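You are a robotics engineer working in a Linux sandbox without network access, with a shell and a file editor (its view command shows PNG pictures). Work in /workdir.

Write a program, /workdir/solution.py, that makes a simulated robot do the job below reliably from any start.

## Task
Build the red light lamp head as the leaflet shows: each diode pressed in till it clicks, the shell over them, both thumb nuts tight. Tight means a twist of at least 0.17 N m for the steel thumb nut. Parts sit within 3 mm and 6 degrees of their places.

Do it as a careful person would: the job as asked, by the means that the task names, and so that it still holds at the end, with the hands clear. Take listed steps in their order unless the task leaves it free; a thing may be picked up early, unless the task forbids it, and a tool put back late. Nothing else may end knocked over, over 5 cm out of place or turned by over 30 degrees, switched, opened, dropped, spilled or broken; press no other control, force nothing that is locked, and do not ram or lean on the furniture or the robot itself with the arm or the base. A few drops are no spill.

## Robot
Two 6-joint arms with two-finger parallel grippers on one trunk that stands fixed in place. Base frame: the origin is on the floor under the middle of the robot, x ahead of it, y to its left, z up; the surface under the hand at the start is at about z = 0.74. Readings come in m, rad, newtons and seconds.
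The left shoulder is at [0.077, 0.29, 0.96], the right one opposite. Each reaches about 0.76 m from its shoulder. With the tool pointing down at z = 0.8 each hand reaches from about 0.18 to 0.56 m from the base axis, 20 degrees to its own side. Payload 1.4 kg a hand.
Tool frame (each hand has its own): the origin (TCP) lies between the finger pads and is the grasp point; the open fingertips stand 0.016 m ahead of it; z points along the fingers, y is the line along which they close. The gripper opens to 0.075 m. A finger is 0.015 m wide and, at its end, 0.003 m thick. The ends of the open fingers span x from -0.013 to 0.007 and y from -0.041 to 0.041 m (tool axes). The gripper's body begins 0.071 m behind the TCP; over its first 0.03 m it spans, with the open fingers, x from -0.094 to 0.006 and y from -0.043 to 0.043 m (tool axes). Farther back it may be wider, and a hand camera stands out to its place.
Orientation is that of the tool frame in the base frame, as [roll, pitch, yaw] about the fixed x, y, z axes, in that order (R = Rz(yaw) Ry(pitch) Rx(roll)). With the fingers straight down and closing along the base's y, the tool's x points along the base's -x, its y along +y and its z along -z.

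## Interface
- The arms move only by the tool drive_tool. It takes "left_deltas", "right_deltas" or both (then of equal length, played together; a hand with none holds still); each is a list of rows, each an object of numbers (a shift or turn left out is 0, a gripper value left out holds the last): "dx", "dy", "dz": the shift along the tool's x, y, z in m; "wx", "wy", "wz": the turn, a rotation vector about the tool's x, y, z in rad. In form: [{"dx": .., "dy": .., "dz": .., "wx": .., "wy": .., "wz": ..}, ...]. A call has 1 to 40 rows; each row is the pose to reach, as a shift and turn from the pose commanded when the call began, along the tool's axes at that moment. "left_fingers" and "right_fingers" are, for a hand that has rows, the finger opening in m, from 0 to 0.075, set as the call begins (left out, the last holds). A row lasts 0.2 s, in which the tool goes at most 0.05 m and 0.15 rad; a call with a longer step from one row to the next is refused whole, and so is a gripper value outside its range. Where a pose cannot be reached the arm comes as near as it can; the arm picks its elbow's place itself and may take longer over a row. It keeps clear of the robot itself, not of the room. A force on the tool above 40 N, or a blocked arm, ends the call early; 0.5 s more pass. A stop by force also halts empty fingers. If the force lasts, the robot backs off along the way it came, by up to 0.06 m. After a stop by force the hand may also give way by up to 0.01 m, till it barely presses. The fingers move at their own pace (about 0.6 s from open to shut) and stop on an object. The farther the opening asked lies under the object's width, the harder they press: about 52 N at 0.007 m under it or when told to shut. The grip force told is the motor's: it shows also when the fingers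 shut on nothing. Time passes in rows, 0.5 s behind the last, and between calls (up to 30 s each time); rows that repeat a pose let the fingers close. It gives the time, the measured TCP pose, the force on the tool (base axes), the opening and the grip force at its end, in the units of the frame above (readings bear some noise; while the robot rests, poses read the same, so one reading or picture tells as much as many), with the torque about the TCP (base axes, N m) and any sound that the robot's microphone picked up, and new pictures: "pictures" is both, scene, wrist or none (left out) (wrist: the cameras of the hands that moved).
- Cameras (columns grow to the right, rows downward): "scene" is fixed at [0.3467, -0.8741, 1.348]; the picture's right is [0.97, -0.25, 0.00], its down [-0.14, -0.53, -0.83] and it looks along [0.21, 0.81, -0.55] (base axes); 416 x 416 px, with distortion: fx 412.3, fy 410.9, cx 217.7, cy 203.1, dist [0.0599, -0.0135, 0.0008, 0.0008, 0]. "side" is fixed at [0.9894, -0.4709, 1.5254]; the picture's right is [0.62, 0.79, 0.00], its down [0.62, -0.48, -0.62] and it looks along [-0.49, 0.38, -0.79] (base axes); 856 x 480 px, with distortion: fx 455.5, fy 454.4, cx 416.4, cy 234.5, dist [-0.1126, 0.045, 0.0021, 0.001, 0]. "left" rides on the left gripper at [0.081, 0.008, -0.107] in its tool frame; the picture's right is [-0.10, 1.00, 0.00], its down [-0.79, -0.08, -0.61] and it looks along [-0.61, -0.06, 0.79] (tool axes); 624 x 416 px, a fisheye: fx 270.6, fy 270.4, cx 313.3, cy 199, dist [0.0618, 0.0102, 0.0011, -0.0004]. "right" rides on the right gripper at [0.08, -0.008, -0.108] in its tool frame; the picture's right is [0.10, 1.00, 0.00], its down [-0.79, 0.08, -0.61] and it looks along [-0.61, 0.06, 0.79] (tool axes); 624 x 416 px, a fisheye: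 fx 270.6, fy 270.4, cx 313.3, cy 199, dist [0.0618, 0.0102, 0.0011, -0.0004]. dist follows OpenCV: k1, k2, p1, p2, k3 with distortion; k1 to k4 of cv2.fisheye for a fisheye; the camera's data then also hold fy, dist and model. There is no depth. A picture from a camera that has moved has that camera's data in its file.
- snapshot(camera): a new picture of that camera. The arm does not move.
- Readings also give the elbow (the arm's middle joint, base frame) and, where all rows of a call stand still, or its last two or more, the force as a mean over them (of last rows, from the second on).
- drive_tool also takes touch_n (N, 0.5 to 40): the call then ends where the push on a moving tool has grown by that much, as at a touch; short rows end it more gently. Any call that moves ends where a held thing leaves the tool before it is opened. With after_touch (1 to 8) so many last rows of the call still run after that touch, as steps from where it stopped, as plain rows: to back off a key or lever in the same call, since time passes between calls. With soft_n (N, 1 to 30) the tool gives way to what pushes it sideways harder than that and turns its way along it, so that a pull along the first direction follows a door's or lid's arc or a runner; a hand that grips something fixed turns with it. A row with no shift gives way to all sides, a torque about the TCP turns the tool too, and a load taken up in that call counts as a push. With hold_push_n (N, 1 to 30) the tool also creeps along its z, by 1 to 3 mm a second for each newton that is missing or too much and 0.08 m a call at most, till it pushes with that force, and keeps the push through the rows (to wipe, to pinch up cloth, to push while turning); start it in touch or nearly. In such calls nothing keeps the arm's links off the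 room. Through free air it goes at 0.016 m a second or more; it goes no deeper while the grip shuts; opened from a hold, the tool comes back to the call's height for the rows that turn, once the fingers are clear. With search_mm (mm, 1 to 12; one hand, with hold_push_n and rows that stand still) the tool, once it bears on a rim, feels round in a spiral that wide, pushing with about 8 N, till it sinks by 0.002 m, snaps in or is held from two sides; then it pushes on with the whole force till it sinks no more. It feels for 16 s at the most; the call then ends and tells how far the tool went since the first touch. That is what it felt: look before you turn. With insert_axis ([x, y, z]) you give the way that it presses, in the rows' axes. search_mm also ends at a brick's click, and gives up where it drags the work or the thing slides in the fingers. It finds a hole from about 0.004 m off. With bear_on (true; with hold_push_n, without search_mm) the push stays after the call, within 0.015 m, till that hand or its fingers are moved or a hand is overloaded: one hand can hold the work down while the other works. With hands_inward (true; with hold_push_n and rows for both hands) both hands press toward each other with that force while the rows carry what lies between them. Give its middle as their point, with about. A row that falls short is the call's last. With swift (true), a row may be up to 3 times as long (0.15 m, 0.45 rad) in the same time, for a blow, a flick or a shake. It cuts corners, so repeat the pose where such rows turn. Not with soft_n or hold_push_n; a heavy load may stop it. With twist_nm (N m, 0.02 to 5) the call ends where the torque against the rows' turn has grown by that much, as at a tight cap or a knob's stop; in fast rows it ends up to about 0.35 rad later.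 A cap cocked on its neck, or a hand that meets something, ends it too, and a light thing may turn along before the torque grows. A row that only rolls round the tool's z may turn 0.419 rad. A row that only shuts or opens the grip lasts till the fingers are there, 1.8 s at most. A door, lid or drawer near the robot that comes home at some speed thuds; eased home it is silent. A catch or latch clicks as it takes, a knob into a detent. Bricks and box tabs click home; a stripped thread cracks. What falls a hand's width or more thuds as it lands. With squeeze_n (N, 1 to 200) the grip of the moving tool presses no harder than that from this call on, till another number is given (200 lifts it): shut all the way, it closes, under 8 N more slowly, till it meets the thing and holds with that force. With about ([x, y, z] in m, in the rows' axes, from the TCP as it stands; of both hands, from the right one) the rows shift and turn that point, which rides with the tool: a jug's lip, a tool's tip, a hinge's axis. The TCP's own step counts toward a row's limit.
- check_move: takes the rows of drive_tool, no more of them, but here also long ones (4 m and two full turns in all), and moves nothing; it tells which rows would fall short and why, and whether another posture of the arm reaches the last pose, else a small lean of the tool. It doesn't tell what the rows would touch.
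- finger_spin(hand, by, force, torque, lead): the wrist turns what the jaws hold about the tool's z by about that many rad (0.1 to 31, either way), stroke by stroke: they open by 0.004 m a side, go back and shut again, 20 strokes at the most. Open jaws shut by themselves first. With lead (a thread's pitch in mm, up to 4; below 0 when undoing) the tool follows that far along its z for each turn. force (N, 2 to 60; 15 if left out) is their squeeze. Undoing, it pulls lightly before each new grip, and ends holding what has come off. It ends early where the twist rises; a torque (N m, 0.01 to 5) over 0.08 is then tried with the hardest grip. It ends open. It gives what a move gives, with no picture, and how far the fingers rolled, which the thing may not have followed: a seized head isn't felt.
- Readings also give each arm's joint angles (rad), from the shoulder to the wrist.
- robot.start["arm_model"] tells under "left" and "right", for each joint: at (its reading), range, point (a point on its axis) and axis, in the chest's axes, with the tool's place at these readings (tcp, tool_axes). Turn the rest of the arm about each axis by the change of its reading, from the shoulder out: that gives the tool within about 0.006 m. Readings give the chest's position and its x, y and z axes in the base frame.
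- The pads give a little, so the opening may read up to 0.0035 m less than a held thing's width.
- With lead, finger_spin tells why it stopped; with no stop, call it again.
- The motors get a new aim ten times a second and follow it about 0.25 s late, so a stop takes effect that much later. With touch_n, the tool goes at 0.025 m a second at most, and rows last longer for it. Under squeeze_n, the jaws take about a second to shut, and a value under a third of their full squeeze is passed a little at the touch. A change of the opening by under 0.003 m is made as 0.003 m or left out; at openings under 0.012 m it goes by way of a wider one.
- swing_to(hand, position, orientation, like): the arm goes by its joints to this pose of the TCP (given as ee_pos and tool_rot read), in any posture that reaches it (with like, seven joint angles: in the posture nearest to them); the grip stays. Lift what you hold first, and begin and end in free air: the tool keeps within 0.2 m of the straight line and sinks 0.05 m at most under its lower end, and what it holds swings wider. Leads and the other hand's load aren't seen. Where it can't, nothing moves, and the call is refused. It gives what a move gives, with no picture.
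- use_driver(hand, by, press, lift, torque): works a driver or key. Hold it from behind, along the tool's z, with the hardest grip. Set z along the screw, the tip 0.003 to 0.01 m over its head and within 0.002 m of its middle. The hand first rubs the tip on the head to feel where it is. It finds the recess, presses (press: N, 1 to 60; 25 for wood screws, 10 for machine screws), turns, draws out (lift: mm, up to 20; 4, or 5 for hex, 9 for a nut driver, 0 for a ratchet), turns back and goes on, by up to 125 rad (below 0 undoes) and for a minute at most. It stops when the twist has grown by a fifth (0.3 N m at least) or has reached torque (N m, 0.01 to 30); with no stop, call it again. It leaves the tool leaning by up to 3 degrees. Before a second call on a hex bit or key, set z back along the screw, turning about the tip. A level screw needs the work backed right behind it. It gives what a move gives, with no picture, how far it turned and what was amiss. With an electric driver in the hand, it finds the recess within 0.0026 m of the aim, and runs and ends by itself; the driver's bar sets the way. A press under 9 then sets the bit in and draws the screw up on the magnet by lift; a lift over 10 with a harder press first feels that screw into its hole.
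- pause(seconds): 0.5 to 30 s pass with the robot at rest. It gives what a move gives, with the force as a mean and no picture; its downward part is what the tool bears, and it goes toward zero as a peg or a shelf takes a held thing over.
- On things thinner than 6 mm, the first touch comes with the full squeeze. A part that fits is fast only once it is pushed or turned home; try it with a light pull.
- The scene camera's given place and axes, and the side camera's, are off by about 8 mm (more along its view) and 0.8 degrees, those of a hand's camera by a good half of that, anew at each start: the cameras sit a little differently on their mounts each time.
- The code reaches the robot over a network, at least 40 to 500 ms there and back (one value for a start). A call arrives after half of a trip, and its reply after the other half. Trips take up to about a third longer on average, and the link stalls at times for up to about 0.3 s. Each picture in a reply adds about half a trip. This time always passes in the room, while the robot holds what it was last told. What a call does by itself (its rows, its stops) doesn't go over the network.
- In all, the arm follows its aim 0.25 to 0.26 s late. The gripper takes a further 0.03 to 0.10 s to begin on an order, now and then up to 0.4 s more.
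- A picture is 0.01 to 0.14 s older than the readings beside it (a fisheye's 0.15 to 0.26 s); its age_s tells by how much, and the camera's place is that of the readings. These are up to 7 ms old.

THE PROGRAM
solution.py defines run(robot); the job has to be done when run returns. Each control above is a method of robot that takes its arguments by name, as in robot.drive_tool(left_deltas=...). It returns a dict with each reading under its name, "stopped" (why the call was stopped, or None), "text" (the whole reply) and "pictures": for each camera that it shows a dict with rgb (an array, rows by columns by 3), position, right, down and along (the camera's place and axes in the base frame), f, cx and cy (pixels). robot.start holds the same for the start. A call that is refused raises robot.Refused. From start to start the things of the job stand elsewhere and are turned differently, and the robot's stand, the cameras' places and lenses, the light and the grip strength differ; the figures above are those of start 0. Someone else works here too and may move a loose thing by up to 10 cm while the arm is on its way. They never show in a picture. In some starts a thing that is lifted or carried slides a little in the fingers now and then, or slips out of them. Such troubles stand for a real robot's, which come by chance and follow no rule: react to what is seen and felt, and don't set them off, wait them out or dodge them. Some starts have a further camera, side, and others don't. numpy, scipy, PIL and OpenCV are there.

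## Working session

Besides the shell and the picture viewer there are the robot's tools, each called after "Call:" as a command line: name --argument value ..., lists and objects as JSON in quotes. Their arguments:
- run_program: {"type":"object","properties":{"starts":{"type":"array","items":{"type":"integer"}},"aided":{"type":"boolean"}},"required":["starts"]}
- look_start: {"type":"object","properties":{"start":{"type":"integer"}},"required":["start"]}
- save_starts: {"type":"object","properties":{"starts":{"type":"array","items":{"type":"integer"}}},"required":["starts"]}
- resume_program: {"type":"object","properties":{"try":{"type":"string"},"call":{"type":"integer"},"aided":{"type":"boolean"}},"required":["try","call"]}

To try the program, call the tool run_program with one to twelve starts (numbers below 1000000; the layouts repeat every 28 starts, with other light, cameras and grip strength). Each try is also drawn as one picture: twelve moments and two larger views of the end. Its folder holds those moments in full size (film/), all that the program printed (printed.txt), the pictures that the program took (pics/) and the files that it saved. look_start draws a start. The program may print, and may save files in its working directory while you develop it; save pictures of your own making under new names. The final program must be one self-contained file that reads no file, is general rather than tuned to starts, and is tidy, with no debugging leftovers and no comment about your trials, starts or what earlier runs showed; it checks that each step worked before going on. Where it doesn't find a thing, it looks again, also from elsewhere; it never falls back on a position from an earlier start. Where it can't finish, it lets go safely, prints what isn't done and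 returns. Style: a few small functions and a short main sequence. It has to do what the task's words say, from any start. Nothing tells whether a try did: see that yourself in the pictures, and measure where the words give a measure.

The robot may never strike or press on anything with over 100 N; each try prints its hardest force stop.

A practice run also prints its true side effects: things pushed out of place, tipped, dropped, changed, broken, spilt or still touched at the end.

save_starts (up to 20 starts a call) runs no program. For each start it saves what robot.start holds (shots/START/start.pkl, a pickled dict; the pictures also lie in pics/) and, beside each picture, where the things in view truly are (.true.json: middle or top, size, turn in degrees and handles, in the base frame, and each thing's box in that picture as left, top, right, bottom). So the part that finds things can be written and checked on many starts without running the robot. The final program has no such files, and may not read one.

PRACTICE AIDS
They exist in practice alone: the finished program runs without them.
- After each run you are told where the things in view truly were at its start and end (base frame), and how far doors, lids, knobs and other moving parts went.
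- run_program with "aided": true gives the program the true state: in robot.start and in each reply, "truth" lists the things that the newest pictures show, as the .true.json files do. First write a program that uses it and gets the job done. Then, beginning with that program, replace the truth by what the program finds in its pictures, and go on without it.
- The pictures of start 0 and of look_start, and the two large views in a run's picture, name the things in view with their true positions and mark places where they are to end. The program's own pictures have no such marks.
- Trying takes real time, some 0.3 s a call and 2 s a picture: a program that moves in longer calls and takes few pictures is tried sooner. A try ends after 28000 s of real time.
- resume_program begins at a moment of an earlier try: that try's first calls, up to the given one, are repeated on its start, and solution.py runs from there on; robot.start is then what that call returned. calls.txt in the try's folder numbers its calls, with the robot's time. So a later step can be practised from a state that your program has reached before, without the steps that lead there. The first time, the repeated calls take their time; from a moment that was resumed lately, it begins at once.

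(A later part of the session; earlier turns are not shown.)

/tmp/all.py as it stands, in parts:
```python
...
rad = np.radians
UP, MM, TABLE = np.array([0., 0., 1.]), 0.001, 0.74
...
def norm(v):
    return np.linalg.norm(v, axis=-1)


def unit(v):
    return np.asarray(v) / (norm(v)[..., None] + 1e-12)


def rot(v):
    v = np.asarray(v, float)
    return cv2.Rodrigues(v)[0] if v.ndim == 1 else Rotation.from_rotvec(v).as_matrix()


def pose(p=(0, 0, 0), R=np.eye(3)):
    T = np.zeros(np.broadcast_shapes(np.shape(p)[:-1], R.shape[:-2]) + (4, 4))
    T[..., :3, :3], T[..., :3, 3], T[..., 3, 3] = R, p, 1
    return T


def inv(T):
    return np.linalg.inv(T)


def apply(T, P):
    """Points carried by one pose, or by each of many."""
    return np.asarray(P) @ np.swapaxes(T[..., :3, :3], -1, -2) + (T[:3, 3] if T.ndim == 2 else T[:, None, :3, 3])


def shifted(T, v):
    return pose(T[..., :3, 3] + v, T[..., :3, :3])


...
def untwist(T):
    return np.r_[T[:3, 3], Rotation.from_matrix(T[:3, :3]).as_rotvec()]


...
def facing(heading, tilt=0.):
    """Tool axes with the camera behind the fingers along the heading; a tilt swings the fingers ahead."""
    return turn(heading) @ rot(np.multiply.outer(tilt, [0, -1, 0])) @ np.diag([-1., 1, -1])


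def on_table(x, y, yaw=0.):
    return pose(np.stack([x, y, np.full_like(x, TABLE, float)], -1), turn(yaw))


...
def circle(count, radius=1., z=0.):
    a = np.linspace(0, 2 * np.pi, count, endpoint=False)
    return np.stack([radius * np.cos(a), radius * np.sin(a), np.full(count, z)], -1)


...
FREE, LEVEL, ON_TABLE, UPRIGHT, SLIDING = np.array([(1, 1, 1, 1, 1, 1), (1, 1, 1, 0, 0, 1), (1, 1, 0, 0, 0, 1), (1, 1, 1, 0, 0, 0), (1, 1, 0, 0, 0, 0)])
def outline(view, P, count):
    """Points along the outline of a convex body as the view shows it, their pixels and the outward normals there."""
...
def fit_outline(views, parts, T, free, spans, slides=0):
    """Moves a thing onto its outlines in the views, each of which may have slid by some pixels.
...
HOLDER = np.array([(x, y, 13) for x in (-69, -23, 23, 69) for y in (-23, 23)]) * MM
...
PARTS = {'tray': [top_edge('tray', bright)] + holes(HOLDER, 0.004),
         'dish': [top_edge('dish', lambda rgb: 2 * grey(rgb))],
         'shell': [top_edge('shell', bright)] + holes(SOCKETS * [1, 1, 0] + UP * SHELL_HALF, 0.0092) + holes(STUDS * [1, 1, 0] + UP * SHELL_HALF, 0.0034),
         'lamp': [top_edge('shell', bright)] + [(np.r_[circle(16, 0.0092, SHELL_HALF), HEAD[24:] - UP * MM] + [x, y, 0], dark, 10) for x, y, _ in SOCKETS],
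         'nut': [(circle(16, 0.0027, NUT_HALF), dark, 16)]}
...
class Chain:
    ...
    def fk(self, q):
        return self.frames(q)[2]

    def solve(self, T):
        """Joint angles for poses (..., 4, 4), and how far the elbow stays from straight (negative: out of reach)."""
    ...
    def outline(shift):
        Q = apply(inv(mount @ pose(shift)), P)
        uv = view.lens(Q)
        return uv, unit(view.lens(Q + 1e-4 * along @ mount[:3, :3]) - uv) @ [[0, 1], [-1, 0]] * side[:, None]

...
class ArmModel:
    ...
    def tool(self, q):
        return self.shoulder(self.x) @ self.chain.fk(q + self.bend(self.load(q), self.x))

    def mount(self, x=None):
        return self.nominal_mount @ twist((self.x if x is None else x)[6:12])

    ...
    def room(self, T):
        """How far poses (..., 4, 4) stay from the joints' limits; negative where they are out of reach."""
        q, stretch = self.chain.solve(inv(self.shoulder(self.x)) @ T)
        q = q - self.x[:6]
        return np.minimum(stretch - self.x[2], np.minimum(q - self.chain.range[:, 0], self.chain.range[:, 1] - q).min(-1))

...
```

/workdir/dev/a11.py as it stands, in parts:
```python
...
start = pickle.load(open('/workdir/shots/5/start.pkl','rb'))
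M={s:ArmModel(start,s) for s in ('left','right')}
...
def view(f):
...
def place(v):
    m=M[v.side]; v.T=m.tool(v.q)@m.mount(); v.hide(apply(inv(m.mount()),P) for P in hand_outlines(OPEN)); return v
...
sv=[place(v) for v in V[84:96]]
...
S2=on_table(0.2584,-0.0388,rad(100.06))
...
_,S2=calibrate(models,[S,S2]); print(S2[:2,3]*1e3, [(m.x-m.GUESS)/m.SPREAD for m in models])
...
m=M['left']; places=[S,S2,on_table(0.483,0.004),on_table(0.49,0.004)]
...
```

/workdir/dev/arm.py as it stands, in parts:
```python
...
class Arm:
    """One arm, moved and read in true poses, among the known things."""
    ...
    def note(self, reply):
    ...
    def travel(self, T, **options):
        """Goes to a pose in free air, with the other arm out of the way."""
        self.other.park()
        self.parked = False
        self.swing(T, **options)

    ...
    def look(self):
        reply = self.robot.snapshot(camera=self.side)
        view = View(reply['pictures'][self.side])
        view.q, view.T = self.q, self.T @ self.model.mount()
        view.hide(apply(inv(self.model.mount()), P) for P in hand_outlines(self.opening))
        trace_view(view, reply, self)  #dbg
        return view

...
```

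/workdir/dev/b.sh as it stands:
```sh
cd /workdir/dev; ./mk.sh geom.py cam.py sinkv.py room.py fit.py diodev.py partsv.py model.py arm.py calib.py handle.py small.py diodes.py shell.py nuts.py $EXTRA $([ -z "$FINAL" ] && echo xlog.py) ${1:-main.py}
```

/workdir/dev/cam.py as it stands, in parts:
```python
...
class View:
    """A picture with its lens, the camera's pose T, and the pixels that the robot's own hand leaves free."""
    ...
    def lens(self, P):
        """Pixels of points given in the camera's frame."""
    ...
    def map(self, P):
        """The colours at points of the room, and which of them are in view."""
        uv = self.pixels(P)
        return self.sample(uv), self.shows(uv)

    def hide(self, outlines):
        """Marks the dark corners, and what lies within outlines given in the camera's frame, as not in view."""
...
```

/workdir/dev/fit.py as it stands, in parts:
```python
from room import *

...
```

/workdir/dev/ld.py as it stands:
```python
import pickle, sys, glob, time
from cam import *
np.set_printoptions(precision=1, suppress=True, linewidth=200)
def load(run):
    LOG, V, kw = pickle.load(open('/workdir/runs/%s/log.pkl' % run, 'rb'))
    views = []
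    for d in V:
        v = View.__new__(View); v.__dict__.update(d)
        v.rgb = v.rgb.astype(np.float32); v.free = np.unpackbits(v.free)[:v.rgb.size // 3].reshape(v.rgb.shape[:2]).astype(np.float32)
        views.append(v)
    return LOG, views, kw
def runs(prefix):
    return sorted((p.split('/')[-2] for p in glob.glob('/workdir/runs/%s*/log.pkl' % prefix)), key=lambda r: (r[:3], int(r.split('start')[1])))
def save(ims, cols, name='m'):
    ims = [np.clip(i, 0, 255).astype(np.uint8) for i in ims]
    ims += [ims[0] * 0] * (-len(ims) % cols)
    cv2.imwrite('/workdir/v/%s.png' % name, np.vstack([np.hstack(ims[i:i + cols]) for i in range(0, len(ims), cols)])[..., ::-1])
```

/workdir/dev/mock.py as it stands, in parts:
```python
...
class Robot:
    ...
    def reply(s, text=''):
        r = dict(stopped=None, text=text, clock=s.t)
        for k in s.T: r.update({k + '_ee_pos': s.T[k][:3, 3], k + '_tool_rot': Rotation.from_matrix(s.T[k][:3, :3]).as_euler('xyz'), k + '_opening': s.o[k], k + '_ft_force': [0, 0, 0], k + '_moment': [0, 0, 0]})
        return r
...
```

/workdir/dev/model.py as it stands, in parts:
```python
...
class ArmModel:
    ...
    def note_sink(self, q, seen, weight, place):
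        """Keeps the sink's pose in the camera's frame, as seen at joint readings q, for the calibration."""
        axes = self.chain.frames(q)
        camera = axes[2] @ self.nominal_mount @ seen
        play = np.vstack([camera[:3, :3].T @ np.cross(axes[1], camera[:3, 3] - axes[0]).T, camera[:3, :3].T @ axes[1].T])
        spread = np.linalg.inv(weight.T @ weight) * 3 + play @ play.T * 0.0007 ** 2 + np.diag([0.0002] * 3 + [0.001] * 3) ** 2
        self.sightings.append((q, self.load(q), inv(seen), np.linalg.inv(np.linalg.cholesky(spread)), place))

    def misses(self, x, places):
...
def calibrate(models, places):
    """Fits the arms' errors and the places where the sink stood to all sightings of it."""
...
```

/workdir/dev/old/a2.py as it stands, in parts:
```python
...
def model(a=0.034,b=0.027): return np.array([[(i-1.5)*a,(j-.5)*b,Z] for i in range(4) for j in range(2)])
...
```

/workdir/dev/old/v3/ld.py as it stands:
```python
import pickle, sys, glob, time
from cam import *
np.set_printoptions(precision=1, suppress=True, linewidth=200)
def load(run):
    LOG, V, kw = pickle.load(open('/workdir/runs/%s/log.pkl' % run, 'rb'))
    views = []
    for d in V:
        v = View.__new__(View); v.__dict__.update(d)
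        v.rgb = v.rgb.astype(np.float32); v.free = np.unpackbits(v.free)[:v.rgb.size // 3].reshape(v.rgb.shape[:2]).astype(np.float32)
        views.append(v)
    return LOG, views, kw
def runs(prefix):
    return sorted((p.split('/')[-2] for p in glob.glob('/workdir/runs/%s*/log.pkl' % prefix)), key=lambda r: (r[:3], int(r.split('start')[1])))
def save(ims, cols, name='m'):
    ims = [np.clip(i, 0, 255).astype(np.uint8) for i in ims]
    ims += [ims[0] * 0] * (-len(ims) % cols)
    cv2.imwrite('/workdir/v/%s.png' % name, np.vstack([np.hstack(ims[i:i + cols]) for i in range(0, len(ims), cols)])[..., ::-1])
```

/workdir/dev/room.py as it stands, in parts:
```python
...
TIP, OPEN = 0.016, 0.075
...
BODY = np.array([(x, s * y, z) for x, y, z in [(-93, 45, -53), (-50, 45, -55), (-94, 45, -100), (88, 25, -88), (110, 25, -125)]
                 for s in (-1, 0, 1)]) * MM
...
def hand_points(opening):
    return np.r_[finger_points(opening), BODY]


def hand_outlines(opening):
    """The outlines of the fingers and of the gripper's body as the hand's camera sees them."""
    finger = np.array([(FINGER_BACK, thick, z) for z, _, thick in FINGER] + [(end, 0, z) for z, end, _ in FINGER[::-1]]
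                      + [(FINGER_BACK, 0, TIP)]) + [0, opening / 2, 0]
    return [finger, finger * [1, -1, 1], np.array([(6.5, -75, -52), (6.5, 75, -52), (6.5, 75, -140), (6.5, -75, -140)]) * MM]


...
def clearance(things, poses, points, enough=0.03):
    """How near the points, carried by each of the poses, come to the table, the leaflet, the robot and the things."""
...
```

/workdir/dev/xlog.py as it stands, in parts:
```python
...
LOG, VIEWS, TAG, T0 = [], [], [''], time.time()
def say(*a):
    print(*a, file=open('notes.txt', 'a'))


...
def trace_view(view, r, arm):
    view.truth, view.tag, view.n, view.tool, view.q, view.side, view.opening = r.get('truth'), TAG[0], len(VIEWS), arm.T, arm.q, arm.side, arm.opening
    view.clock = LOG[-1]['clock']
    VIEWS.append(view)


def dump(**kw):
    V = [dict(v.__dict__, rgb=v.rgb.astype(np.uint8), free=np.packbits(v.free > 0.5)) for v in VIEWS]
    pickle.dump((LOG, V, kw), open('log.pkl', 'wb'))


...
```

```bash
cd /workdir/dev && python3 - <<'E'
s=open('xlog.py').read()
s=s.replace("""    view.clock = LOG[-1]['clock']
    VIEWS.append(view)
""","""    view.clock = LOG[-1]['clock']
    view.image = cv2.imencode('.png', view.rgb.astype(np.uint8))[1]
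    kept = View.__new__(View)
    kept.__dict__.update(view.__dict__, rgb=None, free=None)
    VIEWS.append(kept)
""")
s=s.replace("""    V = [dict(v.__dict__, rgb=v.rgb.astype(np.uint8), free=np.packbits(v.free > 0.5)) for v in VIEWS]
""","""    V = [v.__dict__ for v in VIEWS]
""")
s=s.replace("view.clock = LOG[-1]['clock']\n    view.image","view.clock, view.mount = LOG[-1]['clock'], arm.model.mount()\n    view.image")
open('xlog.py','w').write(s)
s=open('ld.py').read()
s=s.replace("from cam import *","from room import *")
s=s.replace("""        v.rgb = v.rgb.astype(np.float32); v.free = np.unpackbits(v.free)[:v.rgb.size // 3].reshape(v.rgb.shape[:2]).astype(np.float32)
        views.append(v)
""","""        if not which or which(v):
            v.rgb = (cv2.imdecode(v.image, 1) if v.rgb is None else v.rgb).astype(np.float32)
            v.free = np.ones(v.rgb.shape[:2], np.float32)
            v.hide(apply(inv(inv(v.tool) @ v.T if not hasattr(v, 'mount') else v.mount), P) for P in hand_outlines(v.opening))
            views.append(v)
""").replace("def load(run):","def load(run, which=None):")
open('ld.py','w').write(s)
E
cat > x3.py <<'E'
def run(robot):
    things = []
    left, right = Arm(robot, 'left', things), Arm(robot, 'right', things)
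    left.other, right.other = right, left
    A, B, C = rad([24.6, 22.5, 96.1, 49.5, 89.2, -3.3]), rad([22.1, 60.3, 39.9, 74.2, 89.4, -103.1]), rad([5, 50, 50, 74, 89, -80])
    D, E = rad([33.1, 59.3, 56.1, 30.4, 106.7, 30.9]), rad([19.3, 75., 30.3, 66.2, 80.9, 113.1])
    for q in (A, B, C, B, D, E):
        left.travel(left.model.tool(q))
        q0 = np.array(left.reply['left_joint angles'])
        for k in range(3):
            left.look()
            left.note(robot.pause(seconds=0.5))
            say(k, left.reply['clock'], np.degrees(np.array(left.reply['left_joint angles']) - q0) * 10)
    dump()
E
./b.sh x3.py
```

```text
built 1707
```

Call:
run_program --starts '[5]'

```text
start 5: the program ran to its end; ended at 54 s after 43 calls; force stops 0; side effects: none; picture: runs/029_start5/film.png
truly, at the start (base frame, m): lamp heat sink middle [0.471, -0.247, 0.767], turned -12.0 degrees; lamp shell middle [0.498, -0.381, 0.751], turned 0.0 degrees; red diode middle [0.439, 0.091, 0.748], turned -89.0 degrees; black diode middle [0.351, -0.1, 0.748], turned 45.0 degrees; black diode middle [0.512, 0.091, 0.748], turned 115.0 degrees; red diode middle [0.449, -0.054, 0.752], turned 93.0 degrees; red diode middle [0.338, 0.001, 0.748], turned -103.0 degrees; black diode middle [0.495, 0.055, 0.756], turned 23.0 degrees; black diode middle [0.564, -0.023, 0.759], turned -90.0 degrees; red diode middle [0.564, 0.023, 0.759], turned -90.0 degrees; steel thumb nut middle [0.498, -0.441, 0.751], turned 64.0 degrees; steel thumb nut middle [0.572, -0.452, 0.751], turned 119.0 degrees; diode tray middle [0.495, 0.0, 0.746], turned -90.0 degrees; shell tray middle [0.498, -0.409, 0.746], turned -90.0 degrees
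truly, at the end (base frame, m): lamp heat sink middle [0.471, -0.247, 0.767], turned -12.0 degrees; lamp shell middle [0.498, -0.381, 0.751], turned 0.0 degrees; red diode middle [0.439, 0.091, 0.748], turned -89.0 degrees; black diode middle [0.351, -0.1, 0.748], turned 45.0 degrees; black diode middle [0.512, 0.091, 0.748], turned 115.0 degrees; red diode middle [0.449, -0.054, 0.752], turned 93.0 degrees; red diode middle [0.338, 0.001, 0.748], turned -103.0 degrees; black diode middle [0.495, 0.055, 0.756], turned 23.0 degrees; black diode middle [0.564, -0.023, 0.759], turned -90.0 degrees; red diode middle [0.564, 0.023, 0.759], turned -90.0 degrees; steel thumb nut middle [0.498, -0.441, 0.751], turned 64.0 degrees; steel thumb nut middle [0.572, -0.452, 0.751], turned 119.0 degrees; diode tray middle [0.495, 0.0, 0.746], turned -90.0 degrees; leaflet middle [0.774, -0.117, 0.873], turned -82.0 degrees; shell tray middle [0.498, -0.409, 0.746], turned -90.0 degrees
```

```bash
cd /workdir/dev && cat ../runs/029_start5/notes.txt; cat > a13.py <<'E'
from ld import *
LOG,V,kw=load('029_start5')
g=lambda v: (v.rgb.mean(-1)[10:140,180:440]).astype(np.float32)
w=cv2.createHanningWindow((260,130),cv2.CV_32F)
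for k in range(0,len(V),3):
    print(k//3,[np.array(cv2.phaseCorrelate(g(V[k+2]),g(V[k+i]),w)[0]) for i in (0,1)])
print('B vs B',cv2.phaseCorrelate(g(V[5]),g(V[11]),w), np.degrees(V[5].q-V[11].q))
E
python3 a13.py
```

```text
0 6.3 [0.  0.  0.  0.  0.  0.  1.1]
1 8.0 [0.  0.  0.  0.  0.  0.  1.1]
2 9.7 [0.  0.  0.  0.  0.  0.  1.1]
0 15.5 [ 0.   0.   0.   2.9 -0.6  0.   0. ]
1 17.2 [ 0.   0.   0.   2.9 -0.6  0.   0. ]
2 18.9 [ 0.   0.   0.   2.9 -0.6  0.   0. ]
0 23.1 [ 0.   0.   0.   0.  -1.1  0.   0. ]
1 24.8 [ 0.   0.   0.   0.  -1.1  0.   0. ]
2 26.5 [ 0.   0.   0.   0.  -1.1  0.   0. ]
0 30.7 [ 0.   0.   0.  -1.1  0.   0.   0. ]
1 32.4 [ 0.   0.   0.  -1.1  0.   0.   0. ]
2 34.1 [ 0.   0.   0.  -1.1  0.   0.   0. ]
0 40.9 [0. 0. 0. 0. 0. 0. 0.]
1 42.6 [0. 0. 0. 0. 0. 0. 0.]
2 44.3 [0. 0. 0. 0. 0. 0. 0.]
0 50.1 [0. 0. 0. 0. 0. 0. 0.]
1 51.8 [0.  1.1 0.  0.  0.  0.  0. ]
2 53.5 [0.  1.1 0.  0.  0.  0.  0. ]
0 [array([0. , 0.5]), array([0. , 0.6])]
1 [array([-0.1,  0.5]), array([-0. ,  0.6])]
2 [array([0.1, 0.5]), array([0.1, 0.5])]
3 [array([0.1, 0.6]), array([0.1, 0.5])]
4 [array([-0.1,  0.1]), array([-0. ,  0.3])]
5 [array([-0.2,  0.6]), array([-0. ,  0.5])]
B vs B ((-4.4072971436996795, -5.001991284447641), 0.35143689243227694) [-0.  -0.4  1.4 -0.7  0.2 -0.4]
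```

```bash
cd /workdir/dev && sed -i '/^print(.----.)/,$d' a11.py && cat >> a11.py <<'E'
print('@@@@')
np.set_printoptions(precision=2)
LOG,VV,kw=load('029_start5'); m=M['left']
tr=on_table(0.483,0.004)
for v in VV[2::3]:
    v.T=m.tool(v.q)@m.mount()
    best=(0,)
    for dx in np.arange(-20,31,10):
      for dy in np.arange(-10,31,10):
        mm,T,_=fit_outline([v],PARTS['tray'],shifted(tr,[dx*MM,dy*MM,0]),ON_TABLE,(6,4))
        if mm>best[0]: best=(mm,T)
    mm,T,_=fit_outline([v],PARTS['tray'],best[1],FREE,(6,4,3,2,2))
    print(np.degrees(v.q), '%.2f'%mm, untwist(inv(tr)@T)*[1e3,1e3,1e3,57,57,57])
    print('    read', v.tool[:3,3], m.chain.fk(v.q)[:3,3])
for l in LOG[::1]:
    pass
E
python3 a11.py | sed -n '/@@@@/,$p'; python3 - <<'E'
import pickle,numpy as np
np.set_printoptions(precision=4,suppress=True)
s=pickle.load(open('/workdir/shots/5/start.pkl','rb'))
print(s['arm_model']['left']); print(s['chest position'], s['chest axes'])
E
```

```text
@@@@
[24.81 22.7  95.43 50.08 89.35 -3.08] 0.65 [-2.74  0.3   0.59 -0.25  0.36  0.05]
    read [0.4  0.15 0.89] [0.4  0.14 0.9 ]
[  22.11   59.65   41.49   73.46   89.29 -103.18] 0.63 [17.31  9.7   2.69 -0.2  -0.82  1.36]
    read [0.57 0.14 0.86] [0.57 0.14 0.87]
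[  5.16  51.01  48.37  74.66  89.13 -80.18] 0.18 [10.63  6.88  0.07 -1.53 -0.64  1.03]
    read [0.55 0.3  0.9 ] [0.56 0.3  0.91]
[  22.13   60.06   40.07   74.19   89.13 -102.76] 0.71 [19.73 13.45  2.09 -0.06 -0.62  1.66]
    read [0.57 0.14 0.86] [0.57 0.14 0.87]
[ 32.96  59.16  56.13  30.65 106.53  30.6 ] 0.34 [ 5.31  2.16 -1.16  0.28 -0.06  0.55]
    read [ 0.57 -0.    0.82] [ 0.57 -0.    0.83]
[ 19.45  74.57  30.97  65.81  81.23 113.  ] 0.51 [-19.54  12.04   1.91  -0.4   -0.84   2.17]
    read [0.58 0.05 0.79] [0.58 0.05 0.8 ]
{'at': [0.6058, 0.38956, 0.0, 1.40935, 1.33361, 1.57184, 0.60336], 'range': [[-2.58309, 3.01942], [-1.53589, 2.05949], [0.0, 0.0], [0.03491, 3.05433], [-1.53589, 1.53589], [0.03491, 3.10669], [-2.05949, 2.05949]], 'point': [[0.06, 0.3, -0.0409], [0.0764, 0.2886, 0.0], [0.0764, 0.2886, 0.0], [0.1588, 0.2315, 0.2442], [0.3662, 0.0879, 0.2473], [0.3992, 0.0651, 0.1736], [0.367, 0.0874, 0.138]], 'axis': [[0.0, 0.0, -1.0], [0.5694, 0.8221, 0.0], [0.0, 0.0, 0.0], [0.5694, 0.8221, 0.0], [0.5694, 0.8221, 0.0], [0.8221, -0.5693, 0.0091], [-0.0081, 0.0043, 1.0]], 'slides': [False, False, False, False, False, False, False], 'tcp': [0.3241, 0.0869, 0.0066], 'tool_axes': [[-1.0, 0.0024, -0.0081], [0.0024, 1.0, -0.0042], [0.0081, -0.0043, -1.0]]}
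[0.0, 0.0002, 0.9601] [[1.0, -0.0002, 0.0], [0.0002, 1.0, 0.0], [0.0, 0.0, 1.0]]
```

```bash
cd /workdir/dev && sed -i '/^print(.@@@@.)/,$d' a11.py && cat >> a11.py <<'E'
m=M['left']; places=[S,S2,on_table(0.483,0.004),on_table(0.49,0.004)]
tr=on_table(0.483,0.004)
LOG,VV,kw=load('029_start5')
for v in VV: v.T=m.tool(v.q)@m.mount()
W=np.diag(1/np.r_[0.0007,0.0007,0.001,0.005,0.005,0.003])
for k,v in enumerate(iv+[place(v) for v in V[133:139]]+sv[:6]+VV[2::3]):
    best=(0,)
    for dx in np.arange(-10,41,10):
      for dy in np.arange(-10,31,10):
        mm,T,_=fit_outline([v],PARTS['tray'],shifted(tr,[dx*MM,dy*MM,0]),ON_TABLE,(6,4))
        if mm>best[0]: best=(mm,T)
    mm,T,_=fit_outline([v],PARTS['tray'],best[1],FREE,(6,4,3,2,2))
    if mm>0.58: m.note_sink(v.q, inv(v.T)@T, W, 3 if k<9 else 2)
pickle.dump((M,places),open('/tmp/m5.pkl','wb'))
E
python3 a11.py >/dev/null; cat > a14.py <<'E'
import pickle
from ld import *
import model
from model import *
np.set_printoptions(precision=2)
M,places=pickle.load(open('/tmp/m5.pkl','rb')); m=M['left']; models=[M['right'],m]
gn=model.gauss_newton
model.gauss_newton=lambda f,x,n,s: gn(f,x,n,100)
x0=m.x.copy()
for _ in range(2): places=calibrate(models,places)
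print([p[:2,3]*1e3 for p in places])
print((x0-m.GUESS)/m.SPREAD); print((m.x-m.GUESS)/m.SPREAD)
for s,r in zip(m.sightings,m.misses(m.x,places)[:6*len(m.sightings)].reshape(-1,6)): print(s[4],np.degrees(s[0]).round(0),r)
E
python3 a14.py
```

```text
[array([ 462.83, -244.19]), array([257.  , -41.02]), array([493.71,   9.69]), array([496.15,   8.34])]
[-0.22  0.27 -0.21  2.65  0.12 -0.95 -0.19 -0.37 -1.77 -1.71 -0.48 -0.27 -0.27 -0.18 -0.24  0.1   0.38 -0.05 -0.3   1.21 -1.06]
[-0.13  1.37 -0.88  2.79  0.34 -0.84 -0.45 -0.47 -1.72 -2.13  0.64 -0.45 -0.11 -0.04  1.21 -1.42  0.28  0.36 -0.14 -1.57 -1.89]
0 [ 43.  49.  59.  39.  56. -44.] [ 1.08  0.79 -0.09  0.05 -0.52 -1.83]
0 [ 48.  59.  52.  33.  79. -30.] [ 0.12  0.13  1.86  0.24  0.03 -0.01]
0 [49. 42. 76.  9. 92. -4.] [ 2.79  4.06 -0.25 -0.91 -0.95 -1.69]
0 [62. 54. 61. 20. 97. -2.] [ 2.5   0.23 -0.15  0.06  4.46 -1.99]
0 [ 52.  51.  64.  35. 112.  52.] [-0.38 -1.02  1.03 -0.67  1.47 -0.09]
0 [35. 55. 58. 53. 64. 95.] [-4.48 -3.47  1.54 -0.5  -4.25  0.35]
1 [ 54.  46.  71.  61.  58. -81.] [ 1.04 -2.05  1.49  1.67 -0.6   0.13]
1 [ 53.  10. 123.  12.  89.  -2.] [ 2.51  4.14 -2.82 -1.95  1.48 -1.02]
1 [31. 31. 89. 73. 74. 68.] [-2.24 -0.7   0.32  0.27 -0.13  1.84]
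1 [ 61.  53.  43.  82. 100. 109.] [-1.21  0.03 -1.34 -0.66 -0.04  0.52]
3 [ 29.  66.  42.  52.  66. -54.] [-8.02 -2.35  0.68  0.92  0.43 -3.05]
3 [31. 35. 81. 59. 89. 10.] [ 5.42  3.33 -0.81 -0.25 -0.71  2.44]
3 [ 26.  58.  48.  68.  92. -97.] [-6.15 -2.96  0.27  2.38  0.23 -1.3 ]
3 [ 34.  43.  66.  66.  94. 102.] [ 3.92  3.17  1.22 -0.38 -0.4   1.11]
3 [ 35. -17. 134.  40. 102.  37.] [ 4.53 -0.61 -3.33 -0.39  0.13  0.79]
2 [32. 38. 68. 68. 97. 87.] [ 6.38  3.74  0.58 -0.04  0.07  1.57]
2 [25. 23. 96. 50. 89. -3.] [ 6.92  3.22 -0.71  0.7  -0.6   1.66]
2 [  22.   60.   40.   74.   89. -103.] [-6.36 -3.29  0.08  1.62  0.74 -1.35]
2 [  0.  25.  85.  64.  75. -87.] [ 7.36  1.8  -1.24  2.89 -0.85  2.38]
2 [ 42.  60.  43.  73.  93. 105.] [ 0.9   1.99 -0.2  -0.45 -0.44 -0.24]
2 [25. 23. 95. 50. 89. -3.] [ 7.82  4.37 -0.67  0.68 -0.42  2.33]
2 [  22.   60.   41.   73.   89. -103.] [-5.21 -1.6  -0.37  1.36  1.14 -1.15]
2 [  22.   60.   40.   74.   89. -103.] [-7.11 -4.4  -0.02  1.12  0.69 -1.98]
2 [ 19.  75.  31.  66.  81. 113.] [-10.84  -4.64   0.43   0.78   0.21  -3.22]
```

```bash
cd /workdir/dev && cat > a15.py <<'E'
import pickle
from ld import *
from partsv import *
M,places=pickle.load(open('/tmp/m5.pkl','rb')); m=M['left']
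LOG,VV,kw=load('029_start5'); ims=[]
for v in [VV[2],VV[5],VV[11],VV[17]]:
    v.T=m.tool(v.q)@m.mount(); im=v.rgb.copy()
    for pts, sh, n in PARTS['tray']:
        Q, uv, nn = outline(v, apply(on_table(0.481,0.004), pts), n*2)
        for p in uv: cv2.circle(im, tuple(map(int,p)), 1, (0,255,0), -1)
    for P in hand_outlines(v.opening)[:2]:
        P=apply(inv(m.mount()),P)
        cv2.polylines(im,[v.lens(P).round().astype(np.int32)],True,(0,255,255),1)
    ims.append(im)
save(ims,2)
for l in LOG: print(round(l['clock'],1), l['force'], l['moment'].round(2), end=' | ')
E
python3 a15.py
```

```text
0.0 [0.6 0.3 0. ] [-0.  0. -0.] | 0.0 [-1.1  0.4 -0.2] [0.  0.  0.1] | 2.5 [ 0.8 -0.3 -0.6] [ 0.  0. -0.] | 4.5 [-1.   0.4  0.2] [-0.  0.  0.] | 6.3 [0.1 0.3 0.8] [0. 0. 0.] | 8.0 [-0.2 -0.1 -0.7] [-0.  0.  0.] | 9.7 [-1.2  0.8  0. ] [-0.  0. -0.] | 13.7 [ 3.5 -1.5  0. ] [0. 0. 0.] | 15.5 [ 2.  -0.1  0.3] [ 0. -0. -0.] | 17.2 [0.9 0.  0.4] [0. 0. 0.] | 18.9 [ 0.7 -0.4  0.2] [0. 0. 0.] | 21.3 [-0.7  1.   0.3] [ 0.  0. -0.] | 23.1 [-1.2  0.  -1.4] [ 0.  0. -0.] | 24.8 [-0.6 -0.9 -0.9] [ 0. -0. -0.] | 26.5 [-0.2  0.5 -0.4] [-0.  0. -0.] | 28.9 [-1.6  1.1 -0.8] [-0.  0.  0.] | 30.7 [-1.   0.8  0.1] [-0.  0. -0.] | 32.4 [-1.4  1.1  0.5] [0. 0. 0.] | 34.1 [-2.   0.5 -0.3] [-0.  0.  0.] | 39.1 [ 1.2 -0.7  1.2] [ 0.  0. -0.] | 40.9 [ 0.6 -0.1  0.7] [ 0.  0. -0.] | 42.6 [-0.2 -0.8 -0.3] [0.  0.1 0. ] | 44.3 [0.6 0.1 1. ] [-0.  0. -0.] | 48.4 [-2.   0.  -0.1] [-0.  -0.1  0. ] | 50.1 [-2.2  0.2 -0.8] [-0. -0.  0.] | 51.8 [-2.1  0.8  0.7] [ 0.  0. -0.] | 53.5 [-1.3  0.4  0.3] [ 0. -0.  0.] | 
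```

View /workdir/v/m.png

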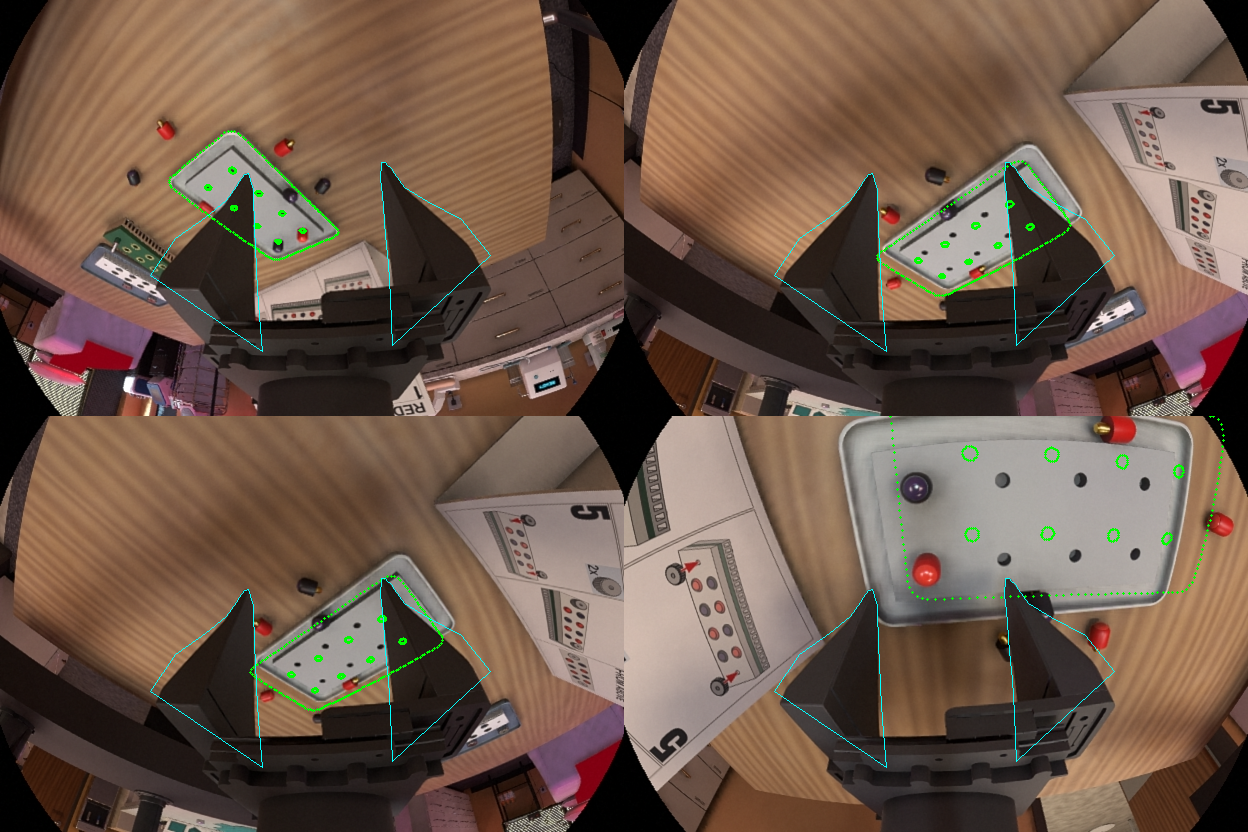

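```bash
cd /workdir/dev && cat > x4.py <<'E'
def run(robot):
    things = []
    left, right = Arm(robot, 'left', things), Arm(robot, 'right', things)
    left.other, right.other = right, left
    t = [t for t in robot.start['truth'] if t['name'] == 'diode tray'][0]
    S, arm, n = on_table(*t['centre'][:2], rad(t['yaw'])), left, 40000
    heading, tilt, roll = (np.random.uniform(-1, 1, (n, 3)) * [3.1, 0.9, 0.3]).T
    T = pose(np.random.uniform([0.24, -0.25, 0.83], [0.62, 0.4, 0.95], (n, 3)), facing(heading, tilt) @ rot(np.outer(roll, [1, 0, 0])))
    camera = T @ arm.model.nominal_mount
    hand, seen = apply(T, np.r_[BODY, [[0, 0, 0]]]), apply(inv(camera), apply(S, HOLDER))
    good = (arm.model.room(T) > 0.08) & (hand[..., 2].min(1) > TABLE + 0.085) & (hand[..., 0].max(1) < 0.65) \
        & (norm(seen).max(1) < 0.32) & (abs(arm.model.lens.lens(seen) - [312, 105]) < [190, 80]).all((1, 2)) \
        & (unit(camera[:, :3, 3] - S[:3, 3])[:, 2] > 0.5)
    good[good] = clearance([], T[good], hand_points(OPEN)) > 0.025
    found, chosen = arm.chain.solve(T[good])[0], [arm.q]
    for _ in range(50):
        chosen.append(found[norm((found[:, None] - chosen) * [3, 2, 1.5, 1, 1, 0.6]).min(1).argmax()])
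    for q in chosen[1:]:
        arm.travel(arm.chain.fk(q))
        arm.look()
        VIEWS[-1].joints = arm.reply['left_joint angles']
        VIEWS[-1].chest = arm.reply['chest position']
    dump(S=S)
E
./b.sh x4.py
```

```text
built 1716
```

Call:
run_program --starts '[5,2]' --aided true

```text
start 5: the program ran to its end; ended at 243 s after 101 calls; force stops 0; side effects: none; picture: runs/030_start5/film.png
truly, at the start (base frame, m): lamp heat sink middle [0.471, -0.247, 0.767], turned -12.0 degrees; lamp shell middle [0.498, -0.381, 0.751], turned 0.0 degrees; red diode middle [0.439, 0.091, 0.748], turned -89.0 degrees; black diode middle [0.351, -0.1, 0.748], turned 45.0 degrees; black diode middle [0.512, 0.091, 0.748], turned 115.0 degrees; red diode middle [0.449, -0.054, 0.752], turned 93.0 degrees; red diode middle [0.338, 0.001, 0.748], turned -103.0 degrees; black diode middle [0.495, 0.055, 0.756], turned 23.0 degrees; black diode middle [0.564, -0.023, 0.759], turned -90.0 degrees; red diode middle [0.564, 0.023, 0.759], turned -90.0 degrees; steel thumb nut middle [0.498, -0.441, 0.751], turned 64.0 degrees; steel thumb nut middle [0.572, -0.452, 0.751], turned 119.0 degrees; diode tray middle [0.495, 0.0, 0.746], turned -90.0 degrees; shell tray middle [0.498, -0.409, 0.746], turned -90.0 degrees
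truly, at the end (base frame, m): lamp heat sink middle [0.471, -0.247, 0.767], turned -12.0 degrees; lamp shell middle [0.498, -0.381, 0.751], turned 0.0 degrees; red diode middle [0.439, 0.091, 0.748], turned -89.0 degrees; black diode middle [0.351, -0.1, 0.748], turned 45.0 degrees; black diode middle [0.512, 0.091, 0.748], turned 115.0 degrees; red diode middle [0.449, -0.054, 0.752], turned 93.0 degrees; red diode middle [0.338, 0.001, 0.748], turned -103.0 degrees; black diode middle [0.495, 0.055, 0.756], turned 23.0 degrees; black diode middle [0.564, -0.023, 0.759], turned -90.0 degrees; red diode middle [0.564, 0.023, 0.759], turned -90.0 degrees; steel thumb nut middle [0.498, -0.441, 0.751], turned 64.0 degrees; steel thumb nut middle [0.572, -0.452, 0.751], turned 119.0 degrees; diode tray middle [0.495, 0.0, 0.746], turned -90.0 degrees; shell tray middle [0.498, -0.409, 0.746], turned -90.0 degrees; leaflet middle [0.774, -0.117, 0.873], turned -82.0 degrees

start 2: the program ran to its end; ended at 203 s after 101 calls; force stops 0; side effects: none; picture: runs/030_start2/film.png
truly, at the start (base frame, m): lamp heat sink middle [0.468, -0.046, 0.767], turned 172.0 degrees; lamp shell middle [0.5, -0.242, 0.751], turned 0.0 degrees; red diode middle [0.498, 0.203, 0.756], turned -118.0 degrees; black diode middle [0.395, 0.14, 0.756], turned -48.0 degrees; black diode middle [0.44, 0.097, 0.752], turned -92.0 degrees; red diode middle [0.552, 0.24, 0.748], turned -170.0 degrees; red diode middle [0.501, 0.097, 0.756], turned -147.0 degrees; black diode middle [0.396, 0.19, 0.756], turned -83.0 degrees; black diode middle [0.564, 0.127, 0.759], turned -90.0 degrees; red diode middle [0.564, 0.173, 0.759], turned -90.0 degrees; steel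 thumb nut middle [0.534, -0.15, 0.747], turned 61.0 degrees; steel thumb nut middle [0.54, -0.316, 0.751], turned -90.0 degrees; diode tray middle [0.495, 0.15, 0.746], turned -90.0 degrees; shell tray middle [0.5, -0.27, 0.746], turned -90.0 degrees
truly, at the end (base frame, m): lamp heat sink middle [0.468, -0.046, 0.767], turned 172.0 degrees; lamp shell middle [0.5, -0.242, 0.751], turned 0.0 degrees; red diode middle [0.498, 0.203, 0.756], turned -118.0 degrees; black diode middle [0.395, 0.14, 0.756], turned -48.0 degrees; black diode middle [0.44, 0.097, 0.752], turned -92.0 degrees; red diode middle [0.552, 0.24, 0.748], turned -170.0 degrees; red diode middle [0.501, 0.097, 0.756], turned -147.0 degrees; black diode middle [0.396, 0.19, 0.756], turned -83.0 degrees; black diode middle [0.564, 0.127, 0.759], turned -90.0 degrees; red diode middle [0.564, 0.173, 0.759], turned -90.0 degrees; steel thumb nut middle [0.534, -0.15, 0.747], turned 61.0 degrees; steel thumb nut middle [0.54, -0.316, 0.751], turned -90.0 degrees; diode tray middle [0.495, 0.15, 0.746], turned -90.0 degrees; leaflet middle [0.776, 0.031, 0.873], turned -80.0 degrees; shell tray middle [0.5, -0.27, 0.746], turned -90.0 degrees
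```

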